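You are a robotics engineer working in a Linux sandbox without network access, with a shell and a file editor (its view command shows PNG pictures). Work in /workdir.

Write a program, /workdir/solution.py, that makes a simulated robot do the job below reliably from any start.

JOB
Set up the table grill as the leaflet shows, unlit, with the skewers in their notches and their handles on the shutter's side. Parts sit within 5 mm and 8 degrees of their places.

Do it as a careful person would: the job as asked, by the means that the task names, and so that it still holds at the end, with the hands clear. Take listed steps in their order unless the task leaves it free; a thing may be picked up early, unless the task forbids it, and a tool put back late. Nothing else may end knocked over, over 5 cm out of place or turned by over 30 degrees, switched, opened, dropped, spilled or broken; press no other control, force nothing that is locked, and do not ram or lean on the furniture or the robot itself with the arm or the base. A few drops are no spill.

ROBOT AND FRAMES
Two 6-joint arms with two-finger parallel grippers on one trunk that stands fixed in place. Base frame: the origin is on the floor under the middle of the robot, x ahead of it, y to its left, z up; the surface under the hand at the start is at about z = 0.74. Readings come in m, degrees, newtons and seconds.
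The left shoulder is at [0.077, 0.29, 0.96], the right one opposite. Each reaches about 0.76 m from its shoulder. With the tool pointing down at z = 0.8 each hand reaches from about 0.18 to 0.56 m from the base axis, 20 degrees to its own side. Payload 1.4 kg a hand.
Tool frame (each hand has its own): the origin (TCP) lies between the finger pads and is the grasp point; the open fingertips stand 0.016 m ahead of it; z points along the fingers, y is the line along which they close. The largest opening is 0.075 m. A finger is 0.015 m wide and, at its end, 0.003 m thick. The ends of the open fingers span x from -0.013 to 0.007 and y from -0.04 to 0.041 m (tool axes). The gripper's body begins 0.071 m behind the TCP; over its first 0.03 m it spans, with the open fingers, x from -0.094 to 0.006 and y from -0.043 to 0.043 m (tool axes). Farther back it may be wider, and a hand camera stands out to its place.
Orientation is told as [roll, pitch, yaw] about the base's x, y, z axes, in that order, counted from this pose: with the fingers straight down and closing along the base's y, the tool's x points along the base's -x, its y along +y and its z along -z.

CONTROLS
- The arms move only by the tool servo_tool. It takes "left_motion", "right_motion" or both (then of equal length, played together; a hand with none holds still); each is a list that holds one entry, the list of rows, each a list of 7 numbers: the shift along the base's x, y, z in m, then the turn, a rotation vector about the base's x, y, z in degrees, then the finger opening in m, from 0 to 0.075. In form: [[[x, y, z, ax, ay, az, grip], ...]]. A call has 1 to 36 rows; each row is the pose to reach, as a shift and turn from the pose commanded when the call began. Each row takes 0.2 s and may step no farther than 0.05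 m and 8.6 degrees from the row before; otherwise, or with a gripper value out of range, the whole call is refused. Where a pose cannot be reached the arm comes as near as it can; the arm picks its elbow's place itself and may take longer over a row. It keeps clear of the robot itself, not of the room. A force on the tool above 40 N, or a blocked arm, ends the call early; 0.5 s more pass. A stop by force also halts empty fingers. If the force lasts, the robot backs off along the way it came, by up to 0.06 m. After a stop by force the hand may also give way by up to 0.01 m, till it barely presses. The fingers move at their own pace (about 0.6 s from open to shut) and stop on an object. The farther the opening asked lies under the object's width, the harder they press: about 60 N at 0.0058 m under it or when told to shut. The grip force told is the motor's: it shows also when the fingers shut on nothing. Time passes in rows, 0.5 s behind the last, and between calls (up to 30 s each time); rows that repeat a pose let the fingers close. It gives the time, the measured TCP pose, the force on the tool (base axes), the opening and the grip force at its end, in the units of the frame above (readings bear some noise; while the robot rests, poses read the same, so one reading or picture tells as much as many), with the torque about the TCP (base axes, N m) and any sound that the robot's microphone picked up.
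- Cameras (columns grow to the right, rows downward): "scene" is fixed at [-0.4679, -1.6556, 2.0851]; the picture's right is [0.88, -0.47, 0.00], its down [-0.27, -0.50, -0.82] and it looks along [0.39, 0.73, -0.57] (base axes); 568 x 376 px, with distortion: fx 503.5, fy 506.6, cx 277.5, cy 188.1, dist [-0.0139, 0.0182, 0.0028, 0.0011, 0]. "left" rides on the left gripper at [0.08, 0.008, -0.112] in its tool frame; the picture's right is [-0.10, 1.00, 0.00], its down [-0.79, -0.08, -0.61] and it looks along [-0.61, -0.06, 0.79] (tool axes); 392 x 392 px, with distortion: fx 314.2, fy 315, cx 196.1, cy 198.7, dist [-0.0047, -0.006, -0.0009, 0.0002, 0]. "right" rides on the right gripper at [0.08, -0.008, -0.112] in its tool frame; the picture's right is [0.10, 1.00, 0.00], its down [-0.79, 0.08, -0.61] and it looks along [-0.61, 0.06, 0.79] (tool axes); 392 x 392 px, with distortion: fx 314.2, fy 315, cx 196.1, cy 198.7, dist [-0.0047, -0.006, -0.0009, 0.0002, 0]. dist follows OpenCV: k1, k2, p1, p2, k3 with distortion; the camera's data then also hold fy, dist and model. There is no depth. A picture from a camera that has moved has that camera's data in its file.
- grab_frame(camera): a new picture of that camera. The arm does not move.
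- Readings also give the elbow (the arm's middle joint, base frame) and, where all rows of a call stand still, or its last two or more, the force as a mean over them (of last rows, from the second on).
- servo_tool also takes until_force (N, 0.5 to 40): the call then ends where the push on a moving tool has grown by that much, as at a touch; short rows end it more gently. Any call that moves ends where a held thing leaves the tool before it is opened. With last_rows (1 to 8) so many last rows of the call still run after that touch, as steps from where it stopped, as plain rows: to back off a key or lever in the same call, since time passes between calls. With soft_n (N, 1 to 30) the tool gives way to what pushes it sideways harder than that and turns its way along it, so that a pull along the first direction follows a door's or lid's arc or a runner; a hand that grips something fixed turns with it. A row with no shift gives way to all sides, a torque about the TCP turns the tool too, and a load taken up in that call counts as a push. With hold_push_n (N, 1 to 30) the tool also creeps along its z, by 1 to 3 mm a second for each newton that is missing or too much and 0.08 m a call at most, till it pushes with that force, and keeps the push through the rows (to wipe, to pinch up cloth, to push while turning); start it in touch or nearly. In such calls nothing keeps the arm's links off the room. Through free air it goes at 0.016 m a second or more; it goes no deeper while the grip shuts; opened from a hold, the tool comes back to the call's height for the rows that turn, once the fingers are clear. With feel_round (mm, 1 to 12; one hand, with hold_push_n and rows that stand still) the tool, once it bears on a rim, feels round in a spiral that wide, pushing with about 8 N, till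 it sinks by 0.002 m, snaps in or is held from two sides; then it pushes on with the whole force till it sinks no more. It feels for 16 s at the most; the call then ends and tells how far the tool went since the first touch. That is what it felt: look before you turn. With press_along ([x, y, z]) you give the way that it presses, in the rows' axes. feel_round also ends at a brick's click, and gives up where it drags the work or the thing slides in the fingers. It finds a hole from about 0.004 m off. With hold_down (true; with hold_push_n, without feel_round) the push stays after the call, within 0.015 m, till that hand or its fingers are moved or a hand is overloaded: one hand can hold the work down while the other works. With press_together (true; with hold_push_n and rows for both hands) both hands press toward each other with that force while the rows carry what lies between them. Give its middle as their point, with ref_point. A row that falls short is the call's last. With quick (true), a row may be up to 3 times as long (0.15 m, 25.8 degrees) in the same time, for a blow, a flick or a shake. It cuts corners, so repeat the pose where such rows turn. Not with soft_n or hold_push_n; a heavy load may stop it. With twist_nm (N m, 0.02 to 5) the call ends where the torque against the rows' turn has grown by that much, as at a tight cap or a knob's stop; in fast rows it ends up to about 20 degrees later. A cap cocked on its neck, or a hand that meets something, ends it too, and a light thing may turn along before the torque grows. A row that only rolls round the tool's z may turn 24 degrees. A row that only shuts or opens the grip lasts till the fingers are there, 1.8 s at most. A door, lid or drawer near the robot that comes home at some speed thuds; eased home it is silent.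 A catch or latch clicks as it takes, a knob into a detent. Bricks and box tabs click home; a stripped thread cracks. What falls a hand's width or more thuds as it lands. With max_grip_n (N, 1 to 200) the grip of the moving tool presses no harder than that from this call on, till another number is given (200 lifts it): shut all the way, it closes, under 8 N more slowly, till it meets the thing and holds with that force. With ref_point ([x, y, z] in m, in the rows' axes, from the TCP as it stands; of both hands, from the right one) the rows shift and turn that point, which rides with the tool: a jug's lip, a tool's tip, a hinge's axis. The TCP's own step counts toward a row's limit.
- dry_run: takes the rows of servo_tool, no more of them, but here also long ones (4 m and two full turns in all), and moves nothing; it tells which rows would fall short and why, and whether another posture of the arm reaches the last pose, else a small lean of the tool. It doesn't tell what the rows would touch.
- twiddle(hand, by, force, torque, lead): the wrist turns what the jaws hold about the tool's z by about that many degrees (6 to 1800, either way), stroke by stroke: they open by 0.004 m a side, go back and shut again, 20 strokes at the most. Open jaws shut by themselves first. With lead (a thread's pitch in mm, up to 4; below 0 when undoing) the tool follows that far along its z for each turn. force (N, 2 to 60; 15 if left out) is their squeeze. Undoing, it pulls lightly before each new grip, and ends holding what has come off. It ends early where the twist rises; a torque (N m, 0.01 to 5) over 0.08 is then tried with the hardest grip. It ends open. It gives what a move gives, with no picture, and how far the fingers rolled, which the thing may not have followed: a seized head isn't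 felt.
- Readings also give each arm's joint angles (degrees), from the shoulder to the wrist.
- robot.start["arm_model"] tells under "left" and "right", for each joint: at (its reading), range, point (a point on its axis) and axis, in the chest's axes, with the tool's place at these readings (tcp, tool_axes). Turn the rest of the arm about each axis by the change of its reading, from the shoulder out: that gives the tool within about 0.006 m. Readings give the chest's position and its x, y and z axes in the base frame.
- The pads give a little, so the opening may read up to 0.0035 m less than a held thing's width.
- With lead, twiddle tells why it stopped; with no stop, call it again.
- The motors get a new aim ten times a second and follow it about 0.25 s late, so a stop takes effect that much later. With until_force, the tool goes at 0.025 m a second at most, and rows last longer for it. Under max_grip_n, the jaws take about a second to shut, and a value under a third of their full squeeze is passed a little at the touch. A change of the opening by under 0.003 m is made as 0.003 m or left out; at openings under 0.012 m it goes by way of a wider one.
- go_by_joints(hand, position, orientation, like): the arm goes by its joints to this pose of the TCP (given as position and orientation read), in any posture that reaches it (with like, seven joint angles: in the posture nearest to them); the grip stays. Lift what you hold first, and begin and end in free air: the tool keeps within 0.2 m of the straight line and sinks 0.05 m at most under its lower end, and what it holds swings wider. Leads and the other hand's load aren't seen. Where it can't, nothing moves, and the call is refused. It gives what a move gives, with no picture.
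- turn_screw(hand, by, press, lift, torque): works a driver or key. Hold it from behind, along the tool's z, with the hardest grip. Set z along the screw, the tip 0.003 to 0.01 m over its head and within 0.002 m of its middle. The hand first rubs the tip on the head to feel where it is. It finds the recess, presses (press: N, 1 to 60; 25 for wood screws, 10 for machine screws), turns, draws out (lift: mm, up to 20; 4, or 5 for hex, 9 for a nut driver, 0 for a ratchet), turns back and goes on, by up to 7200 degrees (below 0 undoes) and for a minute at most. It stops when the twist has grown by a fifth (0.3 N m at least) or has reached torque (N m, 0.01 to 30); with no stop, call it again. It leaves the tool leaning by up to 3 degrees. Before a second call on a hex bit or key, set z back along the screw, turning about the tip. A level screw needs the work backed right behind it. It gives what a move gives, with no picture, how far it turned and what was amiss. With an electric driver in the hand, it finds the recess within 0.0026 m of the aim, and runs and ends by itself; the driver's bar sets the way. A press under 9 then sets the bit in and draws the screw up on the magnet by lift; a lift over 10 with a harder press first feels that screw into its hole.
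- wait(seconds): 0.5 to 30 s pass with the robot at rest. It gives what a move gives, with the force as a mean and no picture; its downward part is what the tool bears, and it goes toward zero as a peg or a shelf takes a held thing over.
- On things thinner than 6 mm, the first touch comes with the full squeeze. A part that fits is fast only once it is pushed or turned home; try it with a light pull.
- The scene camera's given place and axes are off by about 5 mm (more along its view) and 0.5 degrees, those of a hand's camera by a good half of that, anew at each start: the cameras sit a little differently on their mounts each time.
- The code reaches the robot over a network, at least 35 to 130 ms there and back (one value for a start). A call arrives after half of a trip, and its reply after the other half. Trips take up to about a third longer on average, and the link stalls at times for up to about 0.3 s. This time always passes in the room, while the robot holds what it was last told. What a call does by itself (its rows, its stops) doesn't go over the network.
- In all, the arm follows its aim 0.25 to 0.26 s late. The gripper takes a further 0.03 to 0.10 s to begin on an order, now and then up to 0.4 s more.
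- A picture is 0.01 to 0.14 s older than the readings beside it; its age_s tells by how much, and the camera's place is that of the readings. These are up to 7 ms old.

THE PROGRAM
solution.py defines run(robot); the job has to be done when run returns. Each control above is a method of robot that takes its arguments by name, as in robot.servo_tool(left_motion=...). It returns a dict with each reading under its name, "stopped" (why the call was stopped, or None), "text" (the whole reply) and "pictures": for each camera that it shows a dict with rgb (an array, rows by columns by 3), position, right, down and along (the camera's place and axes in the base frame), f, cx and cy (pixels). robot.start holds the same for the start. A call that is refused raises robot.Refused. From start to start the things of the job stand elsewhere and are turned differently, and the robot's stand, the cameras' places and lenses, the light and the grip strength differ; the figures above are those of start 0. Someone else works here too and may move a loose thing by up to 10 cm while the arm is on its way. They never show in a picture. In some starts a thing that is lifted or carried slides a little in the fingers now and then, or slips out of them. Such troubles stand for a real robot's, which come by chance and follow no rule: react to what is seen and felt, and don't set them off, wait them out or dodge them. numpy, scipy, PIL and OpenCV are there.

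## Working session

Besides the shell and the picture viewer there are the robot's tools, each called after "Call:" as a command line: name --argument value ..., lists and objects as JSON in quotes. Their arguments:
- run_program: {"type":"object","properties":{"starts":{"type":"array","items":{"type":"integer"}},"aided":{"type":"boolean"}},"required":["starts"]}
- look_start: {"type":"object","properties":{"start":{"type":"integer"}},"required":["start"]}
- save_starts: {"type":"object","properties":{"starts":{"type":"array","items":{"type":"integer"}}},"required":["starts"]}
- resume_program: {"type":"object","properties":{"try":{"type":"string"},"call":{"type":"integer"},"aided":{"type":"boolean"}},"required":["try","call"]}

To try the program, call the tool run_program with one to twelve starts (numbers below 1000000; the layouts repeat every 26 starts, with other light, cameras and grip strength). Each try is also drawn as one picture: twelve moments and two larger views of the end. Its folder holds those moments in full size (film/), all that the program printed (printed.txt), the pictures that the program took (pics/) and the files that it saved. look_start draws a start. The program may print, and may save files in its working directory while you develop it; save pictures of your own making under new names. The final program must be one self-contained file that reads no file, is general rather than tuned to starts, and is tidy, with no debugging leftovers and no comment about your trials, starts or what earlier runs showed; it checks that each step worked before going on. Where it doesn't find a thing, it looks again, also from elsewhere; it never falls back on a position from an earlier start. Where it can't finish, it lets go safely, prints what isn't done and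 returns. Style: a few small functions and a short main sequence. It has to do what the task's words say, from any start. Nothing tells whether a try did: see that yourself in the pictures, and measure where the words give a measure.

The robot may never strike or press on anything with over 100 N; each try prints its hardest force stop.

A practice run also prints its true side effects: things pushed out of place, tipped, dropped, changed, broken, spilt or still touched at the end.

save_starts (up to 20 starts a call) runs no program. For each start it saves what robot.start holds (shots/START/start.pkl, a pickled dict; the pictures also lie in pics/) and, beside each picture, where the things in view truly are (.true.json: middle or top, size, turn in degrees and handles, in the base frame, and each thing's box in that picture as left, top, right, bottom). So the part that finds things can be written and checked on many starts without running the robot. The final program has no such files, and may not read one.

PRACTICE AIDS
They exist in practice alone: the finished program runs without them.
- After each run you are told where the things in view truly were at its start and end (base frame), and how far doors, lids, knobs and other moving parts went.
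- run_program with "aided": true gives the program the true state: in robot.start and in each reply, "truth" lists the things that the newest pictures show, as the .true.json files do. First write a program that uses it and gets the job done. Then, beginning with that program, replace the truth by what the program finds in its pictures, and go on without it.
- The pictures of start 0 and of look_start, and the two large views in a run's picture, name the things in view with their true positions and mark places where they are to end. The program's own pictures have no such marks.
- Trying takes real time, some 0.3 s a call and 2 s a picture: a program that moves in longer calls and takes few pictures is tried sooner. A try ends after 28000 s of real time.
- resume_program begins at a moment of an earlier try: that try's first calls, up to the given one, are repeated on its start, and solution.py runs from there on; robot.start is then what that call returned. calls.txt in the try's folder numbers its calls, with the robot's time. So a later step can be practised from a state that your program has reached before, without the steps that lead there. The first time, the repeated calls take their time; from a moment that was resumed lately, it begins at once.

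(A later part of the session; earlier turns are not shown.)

```bash
cd /workdir; ls; ls src; wc -l src/*.py; cat build.py; cat src/a_geo.py
```

```text
build.py
cam.py
core.py
ds.py
e1.py
e2.py
e3.py
f1.py
f2.py
g1.py
g2.pkl
g2.py
g3.pkl
g3.py
g4.pkl
g4.py
j1.py
j2.py
kin.py
l1.py
l2.py
l3.py
lib0.py
p1.py
p2.pkl
p2.py
pg.py
pics
plot.py
runs
sheet.py
shots
solution.py
src
start0
t1.py
t10.py
t11.py
t12.py
t13.py
t14.py
t2.py
t3.py
t4.py
t5.py
t6.py
t7.py
t8.py
t9.py
truth.py
view
x_fric.py
x_survey.py
a_geo.py
b_see.py
c_arm.py
d_plan.py
e_find.py
f_bench.py
g_grip.py
  282 src/a_geo.py
  145 src/b_see.py
  201 src/c_arm.py
   69 src/d_plan.py
   99 src/e_find.py
  147 src/f_bench.py
  114 src/g_grip.py
 1057 total
import glob,sys
src=''.join(open(f).read() for f in sorted(glob.glob('/workdir/src/[a-y]_*.py')))
open('/workdir/core.py','w').write(src)
if len(sys.argv)>1:
    open('/workdir/solution.py','w').write(src+''.join('\n\n'+open(f).read() for f in sys.argv[1:] if f!='final'))
"""Sets up the table grill as its leaflet shows.

The hand cameras find every part by fitting its shape to their pictures. The same fits calibrate the arms, so that
grips and placings, which are planned clear of everything around, land within about a millimetre.
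Lengths are in metres and angles in radians, except in the tables of measures (millimetres and degrees).
"""
import itertools
from collections import Counter
from functools import cached_property, lru_cache

import cv2
import numpy as np
from numpy.linalg import inv, norm
from scipy.linalg import block_diag
from scipy.ndimage import maximum_filter
from scipy.sparse.csgraph import dijkstra
from scipy.spatial.transform import Rotation
from scipy.special import expit

MM, DEG = 1e-3, np.pi / 180
TABLE = 0.74
OPEN = 0.075
X, Y, Z = 0, 1, 2
RNG = np.random.default_rng(0)


class Trouble(Exception):
    """A step did not work out."""


# ---------------------------------------------------------------- poses (4 x 4, any number of them at once)

def shift(x=0.0, y=0.0, z=0.0):
    place = np.stack(np.broadcast_arrays(x, y, z), -1)
    pose = np.tile(np.eye(4), place.shape[:-1] + (1, 1))
    pose[..., :3, 3] = place
    return pose


def turn(axis, angle):
    pose = np.tile(np.eye(4), np.shape(angle) + (1, 1))
    i, j = (axis + 1) % 3, (axis + 2) % 3
    pose[..., i, i] = pose[..., j, j] = np.cos(angle)
    pose[..., j, i], pose[..., i, j] = np.sin(angle), -np.sin(angle)
    return pose


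def twist(move):
    """The pose made of a shift and a rotation vector."""
    pose = shift(move[..., 0], move[..., 1], move[..., 2])
    pose[..., :3, :3] = Rotation.from_rotvec(move[..., 3:].reshape(-1, 3)).as_matrix().reshape(pose[..., :3, :3].shape)
    return pose


def untwist(pose):
    turns = Rotation.from_matrix(pose[..., :3, :3].reshape(-1, 3, 3)).as_rotvec()
    return np.concatenate([pose[..., :3, 3], turns.reshape(pose[..., :3, 3].shape)], -1)


def apply(pose, points):
    return points @ np.swapaxes(pose[..., :3, :3], -1, -2) + pose[..., None, :3, 3]


def six(millimetres, degrees):
    """Three lengths and three angles; one number stands for all three."""
    return np.r_[np.broadcast_to(millimetres, 3) * MM, np.broadcast_to(degrees, 3) * DEG]


def combinations(*choices):
    """One flat array for each list of choices, together holding every combination."""
    return [grid.ravel() for grid in np.meshgrid(*choices, indexing='ij')]


def between(start, end, step=0.01, angle=3 * DEG):
    """The poses of a straight move, without its start."""
    move = untwist(inv(start) @ end)
    count = int(max(norm(move[:3]) / step, norm(move[3:]) / angle)) + 1
    return start @ twist(np.arange(1, count + 1)[:, None] / count * move)


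# ---------------------------------------------------------------- shapes

def box_distance(points, boxes):
    """Signed distance of points (..., 3) from each of the boxes (n, 3, 2)."""
    x, y, z = (np.maximum(boxes[:, i, 0] - points[..., i, None], points[..., i, None] - boxes[:, i, 1]) for i in range(3))
    return np.sqrt(x.clip(0) ** 2 + y.clip(0) ** 2 + z.clip(0) ** 2) + np.minimum(np.maximum(np.maximum(x, y), z), 0)


def box_edges(boxes, step):
    """Points on the outer and inner edges of a union of boxes, with the edges' directions."""
    points, ways = [np.zeros((0, 3))], [np.zeros((0, 3))]
    for box, axis, a, b in itertools.product(boxes, range(3), (0, 1), (0, 1)):
        way, u, v = np.roll(np.eye(3), -axis, 0)
        count = int(np.ptp(box[axis]) / step + 0.5)
        along = box[axis, 0] + np.ptp(box[axis]) * (np.arange(count) + 0.5) / max(count, 1)
        line = along[:, None] * way + u * box[:, a] + v * box[:, b]
        filled = sum((box_distance(line + 0.2 * MM * (s * u + t * v), boxes) < 0).any(-1)
                     for s in (-1, 1) for t in (-1, 1))
        points.append(line[filled % 2 == 1])
        ways.append(np.tile(way, (len(points[-1]), 1)))
    return np.vstack(points), np.vstack(ways)


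def mirrored(boxes, axis):
    """The boxes (x from, x to, y from, y to, z from, z to) and their mirror images."""
    images = np.array(boxes, float).reshape(-1, 3, 2)
    images[:, axis] = -images[:, axis, ::-1]
    return list(boxes) + images.reshape(-1, 6).tolist()


def lump(middle, half, profile, squareness, axis=X):
    """The corners of a rounded body: rings round an axis, scaled as the profile says."""
    angle = np.arange(16) * np.pi / 8
    ring = np.stack([np.cos(angle), np.sin(angle)], 1)
    ring /= norm(ring, squareness, axis=1, keepdims=True)
    points = [(side * along, *(scale * point)) for along, scale in profile for side in (-1, 1) for point in ring]
    return np.roll(points, axis, 1) * half + middle


class Shape:
    """A union of boxes and rounded lumps, given in millimetres."""

    def __init__(self, boxes=(), lumps=(), step=3):
        self.boxes = np.reshape(boxes, (-1, 3, 2)) * MM
        self.lumps = [np.array(points) * MM for points in lumps]
        self.step = step * MM
        around = np.reshape([np.stack([p.min(0), p.max(0)], 1) for p in self.lumps], (-1, 3, 2))
        self.solids = np.concatenate([self.boxes, around])
        self.cores = np.concatenate([self.boxes, around + np.ptp(around, axis=2)[..., None] * [0.12, -0.12]])
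        self.bounds = np.stack([self.solids[..., 0].min(0), self.solids[..., 1].max(0)], 1)
        self.middle, self.size = self.bounds.mean(1), np.ptp(self.bounds, axis=1)

    @cached_property
    def edges(self):
        return box_edges(self.boxes, self.step)

    @cached_property
    def skin(self):
        """Points that stand for the shape in checks for clearance."""
        return np.vstack([box_edges(self.boxes, 5 * MM)[0][::2], *(points[::2] for points in self.lumps)])

    def outline(self, eye):
        """Points on the edges and on the lumps' contours as seen from eye, their directions and their weights."""
        points, ways = [self.edges[0]], [self.edges[1]]
        for corners in self.lumps:
            sight = np.linalg.svd([corners.mean(0) - eye])[2]
            rays = (corners - eye) @ sight.T
            flat = (rays[:, 1:] / np.abs(rays[:, :1]) * norm(corners.mean(0) - eye)).astype(np.float32)
            ring = cv2.convexHull(flat, returnPoints=False)[:, 0]
            ring = np.r_[ring, ring[0]]
            length = np.r_[0, np.cumsum(norm(np.diff(flat[ring], axis=0), axis=1))]
            along = np.arange(self.step / 2, length[-1], self.step)
            points.append(np.stack([np.interp(along, length, c) for c in corners[ring].T], 1))
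            way = np.diff(corners[ring], axis=0)[np.searchsorted(length, along) - 1]
            ways.append(way / norm(way, axis=1, keepdims=True))
        weights = np.where(np.arange(sum(map(len, points))) < len(points[0]), 1.0, 0.25)
        return np.vstack(points), np.vstack(ways), weights


def hidden(points, eye, boxes):
    """Whether a box lies between the eye and each point."""
    way = (eye - points)[..., None, :] + 1e-9
    a, b = (boxes[..., 0] + 1e-4 - points[..., None, :]) / way, (boxes[..., 1] - 1e-4 - points[..., None, :]) / way
    enter, leave = np.minimum(a, b).max(-1), np.maximum(a, b).min(-1)
    return ((leave > np.maximum(enter, 0.01)) & (enter < 1)).any(-1)


def skewer_shape(piece):
    return Shape([(-70, 66, -2, 2, 8.5, 12.5), (-100, -70, -4.5, 4.5, 8.5, 12.5)],
                 [piece + (x, 0, 10.5) for x in (-23.5, 0, 23.5)], 2.5)


# Each shape stands on z = 0 with its length along x. The grill's shutter side is -y; a skewer's handle is at -x.
SHAPES = {
    'grill': Shape(
        [(-130, 130, -50, 50, 6, 20.5), (-31.9, 31.9, -76.9, -66, 12, 16.6)]
        + mirrored([(-130, 130, 50, 66, 6, 100), (-114, 114, 40, 50, 20.5, 46)], Y)
        + mirrored([(114, 130, -50, 50, 20.5, 86.6), (114, 130, -37.8, 37.8, 86.6, 100), (102, 114, -40, 40, 20.5, 46),
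                    (114, 130, 48.2, 50, 86.6, 100), (114, 130, -50, -48.2, 86.6, 100), (84, 96, -66.8, -66, 8, 84),
                    (29.3, 31.9, -76.9, -66, 16.6, 45), (21.1, 29.3, -76.9, -74.4, 16.6, 45)], X), step=4),
    'shutter': Shape([(-28, 28, -3, 3, 0, 45)], step=2),
    'holder': Shape([(-36, 36, -16, 16, 0, 4)] + mirrored([(-36, 36, 4.2, 16, 4, 16)], Y)
                    + mirrored([(29.5, 36, -4.2, 4.2, 4, 16)], X)),
    'pan': Shape([(-100, 100, -38, 38, 0, 2.5), (-18, 18, -2.7, 2.7, 2.5, 24)]
                 + mirrored([(-100, 100, 36, 38, 2.5, 10)], Y) + mirrored([(98, 100, -36, 36, 2.5, 10)], X)),
    'grate': Shape([(-55, 55, -9.2, 9.2, 0, 5.3), (-15.5, 15.5, -3.6, 3.6, 5.3, 24)]
                   + mirrored([(-55, 55, 40, 48.5, 0, 5.3)], Y)
                   + mirrored([(45.2, 55, -40, 40, 0, 5.3)]
                              + [(x - 4.15, x + 4.15, -40, 40, 0, 5.3) for x in (7.05, 21.15, 35.25)], X)),
    'charcoal': Shape(lumps=[lump((0, 0, 11.5), (42.5, 12.5, 11.5), [(1, .5), (.92, .72), (.7, .94), (.3, 1)], 3)]),
    'rail': Shape([(-130, 130, -4.5, 4.5, 0, 17.5)]
                  + mirrored([(x + 2.6, end - 2.6, -4.5, 4.5, 17.5, 20.5) for x, end in ((0, 44), (44, 88), (88, 132.6))]
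                             + [(x + 6, end - 6, -4.5, 4.5, 20.5, 24) for x, end in ((0, 44), (44, 88), (88, 133))], X)),
    'chicken': skewer_shape(lump(0, (12.5, 13.5, 11), [(1, .55), (.75, .88), (.3, 1)], 2.8)),
    'leek': skewer_shape(lump(0, (10.5, 13.5, 10.5), [(1, .93), (.94, 1)], 2, Y)),
    'platter': Shape([(-95, 95, -130, 130, 0, 4)] + mirrored([(-87, 87, 126, 130, 4, 8)], Y)
                     + mirrored([(91, 95, -122, 122, 4, 8)], X), step=6),
    'leaflet': Shape([(-215, 215, 0, 60, -30, 335)], step=6),
    # Where the hands never go, seen from the grill: its work place ends there.
    'beyond': Shape([(-1400, -480, -900, 900, -100, 900), (410, 900, -280, 400, 0, 35), (450, 900, 150, 400, 0, 350)]),
    # Where things may be that have not been found yet, seen from the grill and from the robot.
    'unsurveyed': Shape([(-900, 900, -300, 400, 0, 60), (-330, 270, 170, 400, 0, 120), (-330, 270, 230, 400, 0, 300)]),
    'unknown': Shape([(150, 900, -900, 900, 700, 850), (520, 900, -900, 900, 700, 1050)]),
    'hand': Shape([(-95, 115, -60, 60, -280, 20)]),
    'trunk': Shape([(-100, 145, -430, 430, 800, 895)]),
    'shoulders': Shape([(-110, -30, -40, 40, 895, 1700)] + mirrored([(10, 115, 250, 350, 895, 1000)], Y)),
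}


def clearance(points, radii, obstacles):
    """How far each set of balls (m, n, 3) stays from the table and the obstacles (shape, pose); exact up to 3 cm."""
    radii = np.broadcast_to(radii, points.shape[:-1])
    gap = np.minimum((points[..., Z] - TABLE - radii).min(1), 0.03)
    middles = points.mean(1)
    sizes = (norm(points[:1] - middles[:1, None], axis=2) + radii[:1]).max(initial=0)
    for shape, pose in obstacles:
        back = inv(pose)
        sets = np.flatnonzero(box_distance(apply(back, middles), shape.bounds[None])[:, 0] - sizes < gap.clip(0))
        local = apply(back, points[sets])
        out = np.abs(local - shape.middle) - shape.size / 2
        out = np.maximum(np.maximum(out[..., X], out[..., Y]), out[..., Z]) - radii[sets]
        rows, balls = np.nonzero(out < gap[sets, None].clip(0))
        np.minimum.at(gap, sets[rows], box_distance(local[rows, balls], shape.solids).min(-1) - radii[rows, balls])
    return gap


# ---------------------------------------------------------------- the arm and its gripper

DOWN = turn(Y, np.pi)  # the tool pointing straight down, its camera on the robot's side
LINKS = [((0, 0, 0), Z), ((0.02, 0, 0), Y), ((0, 0, 0.264), Y), ((-0.06, 0, 0.245), Y), ((0, 0, 0.0739), X),
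         ((0, 0, 0), Z)]
FLANGE = shift(0.0441, 0, 0.1663)
LIMITS = np.array([(-135, -70, 25, -86, -75, -116), (135, 116, 165, 86, 75, 116)]) * DEG
TIP = 16 * MM
# Cross-sections of a finger: z, x from, x to, and y from, y to as counted from the pad.
FINGER = np.array([(16, -5, 6, 0, 2.5), (-11, -29, 6, 0.5, 7.5), (-32, -49, 6, 1, 16), (-45, -70, 6, 1.3, 21),
                   (-53, -94, 6, 1.5, 24), (-70, -94, 6, 1.5, 24)]) * MM


def chain(joints):
    """The frames of the six joints and of the tool, seen from the arm's foot."""
    frames = [np.eye(4)]
    for i, (offset, axis) in enumerate(LINKS):
        frames.append(frames[-1] @ shift(*offset) @ turn(axis, joints[..., i]))
    return frames[1:] + [frames[-1] @ FLANGE]


def solve_joints(tool):
    """The joint angles for tool poses seen from the arm's foot; the elbow is straight where the arm is too short."""
    upper, fore, bend, link = 0.264, np.hypot(0.06, 0.245), np.arctan2(0.06, 0.245), 0.0739
    wrist = (tool @ inv(FLANGE))[..., :3, 3]
    heading = np.arctan2(wrist[..., Y], wrist[..., X])
    hand = turn(Z, -heading) @ tool
    pitch = np.arctan2(hand[..., X, Z], hand[..., Z, Z]) % (2 * np.pi)
    out = np.hypot(wrist[..., X], wrist[..., Y]) - 0.02 - link * np.sin(pitch)
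    up = wrist[..., Z] - link * np.cos(pitch)
    cosine = np.clip((out ** 2 + up ** 2 - upper ** 2 - fore ** 2) / (2 * upper * fore), -1, 1)
    elbow = np.arccos(cosine)
    shoulder = np.arctan2(out, up) - np.arctan2(fore * np.sin(elbow), upper + fore * cosine)
    return np.stack([heading, shoulder, elbow + bend, pitch - shoulder - elbow - bend,
                     -np.arcsin(hand[..., Y, Z].clip(-1, 1)), np.arctan2(hand[..., Y, X], hand[..., Y, Y])], -1)


def finger_pieces(width):
    """The corners of the convex pieces of both fingers, those at the tips first."""
    return [np.array([(x, side * (width / 2 + y), z) for z, *spans in FINGER[i:i + 2]
                      for x in spans[:2] for y in spans[2:]]) for i in range(len(FINGER) - 1) for side in (-1, 1)]


@lru_cache(maxsize=None)
def hand_balls(width):
    """Points and radii that cover the gripper and its camera, in the tool's frame."""
    balls = []
    for z in np.r_[16:-30:-4, -34:-72:-9] * MM:
        x0, x1, y0, y1 = (np.interp(-z, -FINGER[:, 0], column) for column in FINGER[:, 1:].T)
        for side in (-1, 1):
            balls += [(x, side * (width / 2 + y1), z, 0) for x in np.linspace(x0, x1, int((x1 - x0) / 0.018) + 2)]
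            balls += [(x, side * (width / 2 + y0), z, 0) for x in (x0, x1)]
    balls += [(x, y, -0.079, 0.009) for x in np.linspace(-0.086, -0.002, 7) for y in (-0.036, 0, 0.036)]
    balls += [(-0.044, 0, -0.11, 0.035), (-0.044, 0, -0.166, 0.05), (0.087, 0, -0.122, 0.028)]
    balls += [(x, 0, -0.118, 0.008) for x in (0, 0.02, 0.04, 0.06)]
    return np.array(balls)[:, :3], np.array(balls)[:, 3]
```

```bash
cd /workdir; cat src/b_see.py src/c_arm.py
```

```text
# ---------------------------------------------------------------- pictures

def camera_pose(picture):
    pose = shift(*picture['position'])
    pose[:3, :3] = Rotation.from_matrix(np.array([picture[key] for key in ('right', 'down', 'along')]).T).as_matrix()
    return pose


def project(lens, points):
    """The pixels of points given in the camera's frame."""
    depth = np.maximum(points[..., Z], 1e-3)
    x, y = (points[..., X] / depth).clip(-1.5, 1.5), (points[..., Y] / depth).clip(-1.5, 1.5)
    k1, k2, p1, p2 = lens['dist'][:4]
    r = x * x + y * y
    scale = 1 + k1 * r + k2 * r * r
    return np.stack([lens['cx'] + lens['f'] * (x * scale + 2 * p1 * x * y + p2 * (r + 2 * x * x)),
                     lens['cy'] + lens['fy'] * (y * scale + p1 * (r + 2 * y * y) + 2 * p2 * x * y)], -1)


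def lookup(image, pixels):
    """The image's values at the pixels, nought outside."""
    column, row = np.moveaxis(np.rint(pixels).astype(int), -1, 0)
    height, width = image.shape[-2:]
    inside = (column >= 0) & (column < width) & (row >= 0) & (row < height)
    return image[..., row.clip(0, height - 1), column.clip(0, width - 1)] * inside


def unobstructed(lens, mount, width):
    """Which pixels the hand's own gripper leaves free."""
    free = np.zeros(lens['rgb'].shape[:2], np.uint8)
    free[1:-1, 1:-1] = 1
    body = np.array(list(itertools.product((-0.094, 0.007), (-0.07, 0.07), (-0.064, -0.09))))
    for piece in finger_pieces(width) + [body]:
        cv2.fillConvexPoly(free, cv2.convexHull(np.rint(project(lens, apply(inv(mount), piece))).astype(np.int32)), 0)
    return cv2.erode(free, np.ones((7, 7), np.uint8)) > 0


DARK, PALE, RED, AMBER, GREEN = range(5)


class View:
    """A picture of a hand camera, and the means to fit shapes to it."""

    def __init__(self, picture, free):
        self.picture, self.free = picture, free
        self.tones = cv2.GaussianBlur(np.sqrt(picture['rgb'].astype(np.float32)), (0, 0), 0.7)

    @cached_property
    def edge_maps(self):
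        """For three blurs and twelve directions, how much edge there is near each pixel."""
        dx, dy = (cv2.Sobel(self.tones, cv2.CV_32F, *order) / 8 for order in ((1, 0), (0, 1)))
        strongest = (dx * dx + dy * dy).argmax(-1)[..., None]
        dx, dy = (np.take_along_axis(d, strongest, -1)[..., 0] for d in (dx, dy))
        strength, angle = np.minimum(np.hypot(dx, dy), 0.4) * self.free, np.arctan2(dy, dx)
        sharp = [strength * np.square(np.square(np.square(np.cos(angle - k * np.pi / 12)))) for k in range(12)]
        return [[cv2.GaussianBlur(edges, (0, 0), blur) for edges in sharp] for blur in (4, 2.5, 1.3)]

    @cached_property
    def colours(self):
        """How well each pixel suits each of the COLOURS, judged against the wood of the table."""
        logs = np.log(cv2.GaussianBlur(self.picture['rgb'].astype(np.float32), (0, 0), 0.8) + 4)
        light, warm, green = np.moveaxis(logs @ np.float32([[1 / 3, 1, -0.45], [1 / 3, 0, 1], [1 / 3, -1, -0.55]]), -1, 0)
        wood = self.free * np.exp(-((warm - 0.42) / 0.12) ** 2 - ((green - 0.02) / 0.05) ** 2) + 1e-6
        for _ in range(3):
            warm, green = warm - np.average(warm, weights=wood), green - np.average(green, weights=wood)
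            wood = self.free * np.exp(-(warm / 0.09) ** 2 - (green / 0.025) ** 2) + 1e-6
        warm = warm - (cv2.medianBlur(np.uint8(warm.clip(0, 0.3) * 255), 101) / 255) * (warm / 0.1).clip(0, 1)  # shade is warmer
        light = light - np.average(light, weights=wood)
        light = light - cv2.blur(light * wood, (91, 91)) / (cv2.blur(wood, (91, 91)) + 0.01)
        grey, ruddy = expit((-0.17 - warm) / 0.03) * expit((0.04 - green) / 0.02), expit((warm - 0.2) / 0.05)
        yellow = expit((green - 0.09 * warm + 0.01) / 0.02)
        leek = expit((green - 0.09) / 0.02) * expit((0.2 - warm) / 0.04)
        return np.float32([grey * expit(-light / 0.06), grey * expit(light / 0.06), ruddy * (1 - yellow), ruddy * yellow, leek])

    def visible(self, shape, pose, blockers):
        """The outline's points in sight, their pixels, the normals there and their weights.

        The pose is given in the camera's frame, as are those of the blockers (pairs of a shape and a pose).
        """
        points, ways, weights = shape.outline(inv(pose)[:3, 3])
        seen = lookup(self.free, project(self.picture, apply(pose, points)))
        for other, place in [(shape, pose), *blockers]:
            local, eye = apply(inv(place) @ pose, points), inv(place)[:3, 3]
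            if other is shape or hidden(local[seen], eye, other.bounds[None]).any():
                seen[seen] = ~hidden(local[seen], eye, other.cores)
        pixels = project(self.picture, apply(pose, points[seen]))
        along = project(self.picture, apply(pose, points[seen] + MM * ways[seen])) - pixels
        size = norm(along, axis=1) + 1e-9
        return points[seen], pixels, along[:, ::-1] * (-1, 1) / size[:, None], weights[seen] * np.minimum(size, 1)

    def nearest_edges(self, pixels, normals, reach):
        """How far along each normal the likeliest edge lies, and whether there is one."""
        steps = np.arange(-reach - 1, reach + 1.1, 0.5)
        across = pixels[:, None] + steps[:, None] * normals[:, None]
        profile = np.mean([cv2.remap(self.tones, (across + k * normals[:, None, ::-1] * (1, -1)).astype(np.float32),
                                     None, cv2.INTER_LINEAR, borderMode=cv2.BORDER_REPLICATE) for k in range(-2, 3)], 0)
        slope = norm(profile[:, 2:] - profile[:, :-2], axis=-1)
        before, here, after, steps = slope[:, :-2], slope[:, 1:-1], slope[:, 2:], steps[2:-2]
        peaks = (here >= before) & (here > after) & (here > 0.2)
        score = peaks * np.minimum(here, 1.5) * np.exp(-(steps / reach) ** 2)
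        best = np.arange(len(pixels)), score.argmax(1)
        fine = 0.25 * (before - after)[best] / np.minimum((before - 2 * here + after)[best], -1e-6)
        return steps[best[1]] + fine.clip(-0.25, 0.25), peaks[best]

    def rough_fit(self, shape, pose, spread, blockers):
        """The twist, out of many drawn from the spread (a covariance), that best lays the outline on edges."""
        points, _, normals, _ = self.visible(shape, pose, blockers)
        some = slice(None, None, len(points) // 250 + 1)
        points, normals = points[some], normals[some]
        bins = np.rint(np.arctan2(normals[:, 1], normals[:, 0]) * 12 / np.pi).astype(int) % 12
        middle, scatter = np.zeros(6), 2 * spread
        for level in (0, 0, 1, 1, 2, 2):
            tries = middle + RNG.normal(size=(400, 6)) @ np.linalg.cholesky(scatter).T
            pixels = project(self.picture, apply(pose @ twist(tries), points))
            score = sum(lookup(edges, pixels[:, bins == k]).sum(1) for k, edges in enumerate(self.edge_maps[level]))
            score = score * (1 - 0.004 * np.sum(tries @ inv(spread) * tries, 1))
            best = tries[np.argsort(-score)[:30]]
            middle, scatter = best[:10].mean(0), np.cov(best.T) + 0.1 * scatter
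        return middle

    def fit(self, shape, pose, spread, blockers=()):
        """The twist that lays the shape on the picture, its covariance, and the share of the outline that fits."""
        if len(self.visible(shape, pose, blockers)[0]) < 12:
            return np.zeros(6), spread, 0.0
        starts = np.zeros(6), self.rough_fit(shape, pose, spread, blockers)
        return max((self.fine_fit(shape, pose, spread, blockers, start) for start in starts), key=lambda fit: fit[2])

    def fine_fit(self, shape, pose, spread, blockers, move):
        for reach in (4, 3, 3, 2, 2, 1.5):
            points, pixels, normals, weights = self.visible(shape, pose @ twist(move), blockers)
            if len(points) < 12:
                return np.zeros(6), spread, 0.0
            offsets, found = self.nearest_edges(pixels, normals, reach)
            nudged = project(self.picture, apply(pose @ twist(move + 1e-5 * np.eye(6)), points))
            slopes = np.sum((nudged - pixels) * normals, -1).T / 1e-5
            step = np.zeros(6)
            for _ in range(5):
                misfit = offsets - slopes @ step
                trust = found * weights * min(2, 300 / len(points)) / (1 + (misfit / (0.35 * reach)) ** 2)
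                left = inv(slopes.T * trust @ slopes + inv(spread))
                step = left @ (slopes.T @ (trust * offsets) - inv(spread) @ move)
            move = move + step
        return move, left, np.average(found & (np.abs(misfit) < 1), weights=np.sqrt(weights) + 1e-9)


# ---------------------------------------------------------------- what is known, and how well

class Belief:
    """One Kalman filter over all small unknowns: the errors of the arms and cameras and of the things' places."""

    def __init__(self):
        self.values, self.spread = np.zeros(0), np.zeros((0, 0))

    def add(self, doubt):
        slots = slice(len(self.values), len(self.values) + len(doubt))
        self.values, self.spread = np.r_[self.values, 0 * doubt], block_diag(self.spread, np.diag(doubt ** 2))
        return slots

    def fade(self, slots, doubt, keep=0.0):
        """Forgets some unknowns, wholly or in part."""
        self.values[slots] *= keep
        self.spread[slots] *= keep
        self.spread[:, slots] *= keep
        self.spread[slots, slots] += (1 - keep ** 2) * np.diag(doubt ** 2)

    def expect(self, predict, noise):
        """A predicted pose, how its twist depends on the unknowns, and its covariance."""
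        pose = predict(self.values)
        slopes = untwist(inv(pose) @ predict(self.values + 1e-6 * np.eye(len(self.values)))).T / 1e-6
        return pose, slopes, slopes @ self.spread @ slopes.T + np.diag(noise ** 2)

    def learn(self, predict, noise, seen, left):
        """Takes in that a picture moved the predicted pose to seen and cut its covariance down to left."""
        before = self.values
        _, slopes, spread = self.expect(predict, noise)
        gain = self.spread @ slopes.T @ inv(spread)
        for _ in range(3):
            surprise = untwist(inv(predict(self.values)) @ seen) + slopes @ (self.values - before)
            self.values = before + gain @ surprise
        self.spread = self.spread - gain @ (spread - left) @ gain.T
        self.spread = (self.spread + self.spread.T) / 2


BELIEF = Belief()


class Frame:
    """A pose known roughly: a base pose, on a carrier if there is one, times a small unknown twist."""

    def __init__(self, base, doubt, carrier=None):
        self.slots, self.base, self.carrier = BELIEF.add(doubt), base, carrier

    def put(self, base, doubt, carrier=None):
        self.base, self.carrier = base, carrier
        BELIEF.fade(self.slots, doubt)

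    def pose_for(self, values):
        own = self.base @ twist(values[..., self.slots])
        return own if self.carrier is None else self.carrier.pose_for(values) @ own

    @property
    def pose(self):
        return self.pose_for(BELIEF.values)


class Thing(Frame):
    def __init__(self, kind, base, doubt, carrier=None):
        super().__init__(base, doubt, carrier)
        self.kind, self.shape = kind, SHAPES[kind]

    @property
    def middle(self):
        return apply(self.pose, self.shape.middle[None])[0]


# ---------------------------------------------------------------- driving an arm

DRIFT = six(0.8, 0.2)  # the part of the tool's error that changes from place to place


class Arm:
    """One arm with its camera. Joint angles are those read; poses are the true ones as far as known."""

    def __init__(self, robot, side):
        self.robot, self.side, self.sign = robot, side, 1 if side == 'left' else -1
        self.foot = Frame(shift(0.06, 0.3 * self.sign, 0.96), six(5, 0.7))
        self.offsets, self.sag = BELIEF.add(np.array([1, 1.5, 1.5, 3, 3, 3]) * DEG), BELIEF.add(np.ones(3) * DEG)
        self.drift = BELIEF.add(DRIFT)
        self.joints, self.grip, self.held = np.zeros(6), OPEN, None
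        self.note(robot.start)
        self.lens = robot.start['pictures'][side]
        self.camera = Frame(inv(self.reading) @ camera_pose(self.lens), six(3, 0.4), self)

    def note(self, reply):
        self.reading = shift(*reply[self.side + '_position']) @ DOWN
        tilt = Rotation.from_euler('xyz', reply[self.side + '_orientation'], degrees=True)
        self.reading[:3, :3] = tilt.as_matrix() @ self.reading[:3, :3]
        joints = solve_joints(inv(self.foot.base) @ self.reading)
        BELIEF.fade(self.drift, DRIFT, 0.97 * np.exp(-norm(joints - self.joints) / 1.5))
        self.joints, self.width = joints, reply[self.side + '_gripper_width']
        self.force, self.stopped = np.array(reply[self.side + '_force']), reply['stopped']

    def joint_errors(self, values, joints):
        lever = np.sin(np.cumsum(joints[..., 1:4], -1)) * (0.5, 0.5, 0.3)
        lever = np.cumsum(lever[..., ::-1], -1)[..., ::-1] - (0.7, 0.4, 0)
        return values[..., self.offsets] + (values[..., self.sag] * lever) @ np.eye(6)[1:4]

    def pose_for(self, values, joints=None):
        joints = self.joints if joints is None else joints
        tool = chain(joints + self.joint_errors(values, joints))[-1]
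        return self.foot.pose_for(values) @ tool @ twist(values[..., self.drift])

    @property
    def pose(self):
        return self.pose_for(BELIEF.values)

    def joints_for(self, tools):
        true = solve_joints(inv(self.foot.pose) @ tools @ inv(twist(BELIEF.values[self.drift])))
        return true - self.joint_errors(BELIEF.values, true - self.joint_errors(BELIEF.values, true))

    def slack(self, tools):
        """How far the joints stay within their limits at these poses; below zero the arm cannot get there."""
        joints = self.joints_for(tools)
        return np.minimum(joints - LIMITS[0], LIMITS[1] - joints).min(-1)

    def play(self, path, pace=1.0, **options):
        """Follows a path of joint angles that begins where the arm is; pace 1 is the fastest."""
        path = np.vstack([self.joints, path])
        path = np.vstack([path[:1], *(np.linspace(a, b, int(norm(b - a) / 0.02) + 2)[1:] for a, b in zip(path, path[1:]))])
        poses = self.foot.base @ chain(path)[-1]
        steps = untwist(inv(poses[:-1]) @ poses[1:])
        effort = np.maximum(norm(steps[:, :3], axis=1) / 0.04, norm(steps[:, 3:], axis=1) / (7 * DEG))
        effort = np.r_[0, np.cumsum(effort)] / pace
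        marks = np.linspace(0, effort[-1], int(effort[-1]) + 2)
        rows = self.foot.base @ chain(np.stack([np.interp(marks, effort, angles) for angles in path.T], 1))[-1]
        for first in range(0, len(rows) - 1, 36):
            self.send(rows[first], rows[first + 1:first + 37], **options)
            if self.stopped:
                break

    def send(self, start, poses, **options):
        turns = Rotation.from_matrix(poses[:, :3, :3] @ start[:3, :3].T).as_rotvec(degrees=True)
        rows = np.c_[poses[:, :3, 3] - start[:3, 3], turns, np.full(len(poses), self.grip)]
        self.note(self.robot.servo_tool(**{self.side + '_motion': [rows.tolist()]}, **options))

    def move(self, tool, pace=0.4, **options):
        """A straight move."""
        self.play(self.joints_for(between(self.pose, tool)), pace, **options)

    def settle(self, tool, within=0.6 * MM):
        """Small moves until the tool has got to the pose."""
        for _ in range(4):
            miss = untwist(inv(self.pose) @ tool)
            if norm(miss[:3]) < within and norm(miss[3:]) < within / 0.1:
                return
            self.move(tool)

    def set_grip(self, width, **options):
        self.grip = float(np.clip(width, 0, OPEN))
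        self.send(np.eye(4), np.eye(4)[None], **options)

    def look(self):
        picture = self.robot.grab_frame(camera=self.side)['pictures'][self.side]
        return Shot(self, picture, unobstructed(picture, inv(self.pose) @ self.camera.pose, self.width))

    def find_fingertips(self, picture):
        """Tells where the camera truly sits from where it sees the fingers."""
        tips = Thing('hand', np.eye(4), six(0.1, 0.05), self)
        tips.shape = Shape(lumps=[piece / MM for piece in finger_pieces(self.width)[:2]], step=1)
        Shot(self, picture, np.ones(picture['rgb'].shape[:2], bool)).locate(tips)


class Shot(View):
    """A view together with the arm's posture when it was taken."""

    def __init__(self, arm, picture, free):
        super().__init__(picture, free)
        self.arm, self.joints = arm, arm.joints

    def eye_for(self, values):
        camera = self.arm.camera
        return self.arm.pose_for(values, self.joints) @ camera.base @ twist(values[..., camera.slots])

    @property
    def eye(self):
        return self.eye_for(BELIEF.values)

    def locate(self, thing, others=(), least=0.5):
        """The share of a thing's outline that can be laid on edges; if that is enough, the belief learns from it."""
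        def predict(values):
            return inv(self.eye_for(values)) @ thing.pose_for(values)
        noise, back = six(0.3, 0.1), inv(self.eye)
        pose, _, spread = BELIEF.expect(predict, noise)
        blockers = [(other.shape, back @ other.pose) for other in others if other is not thing]
        move, left, share = self.fit(thing.shape, pose, spread, blockers)
        if share >= least:
            BELIEF.learn(predict, noise, pose @ twist(move), left)
        return share

    def sees(self, thing, others=()):
        """How many points of a thing's outline are in sight."""
        back = inv(self.eye)
        blockers = [(other.shape, back @ other.pose) for other in others if other is not thing]
        return len(self.visible(thing.shape, back @ thing.pose, blockers)[0])
```

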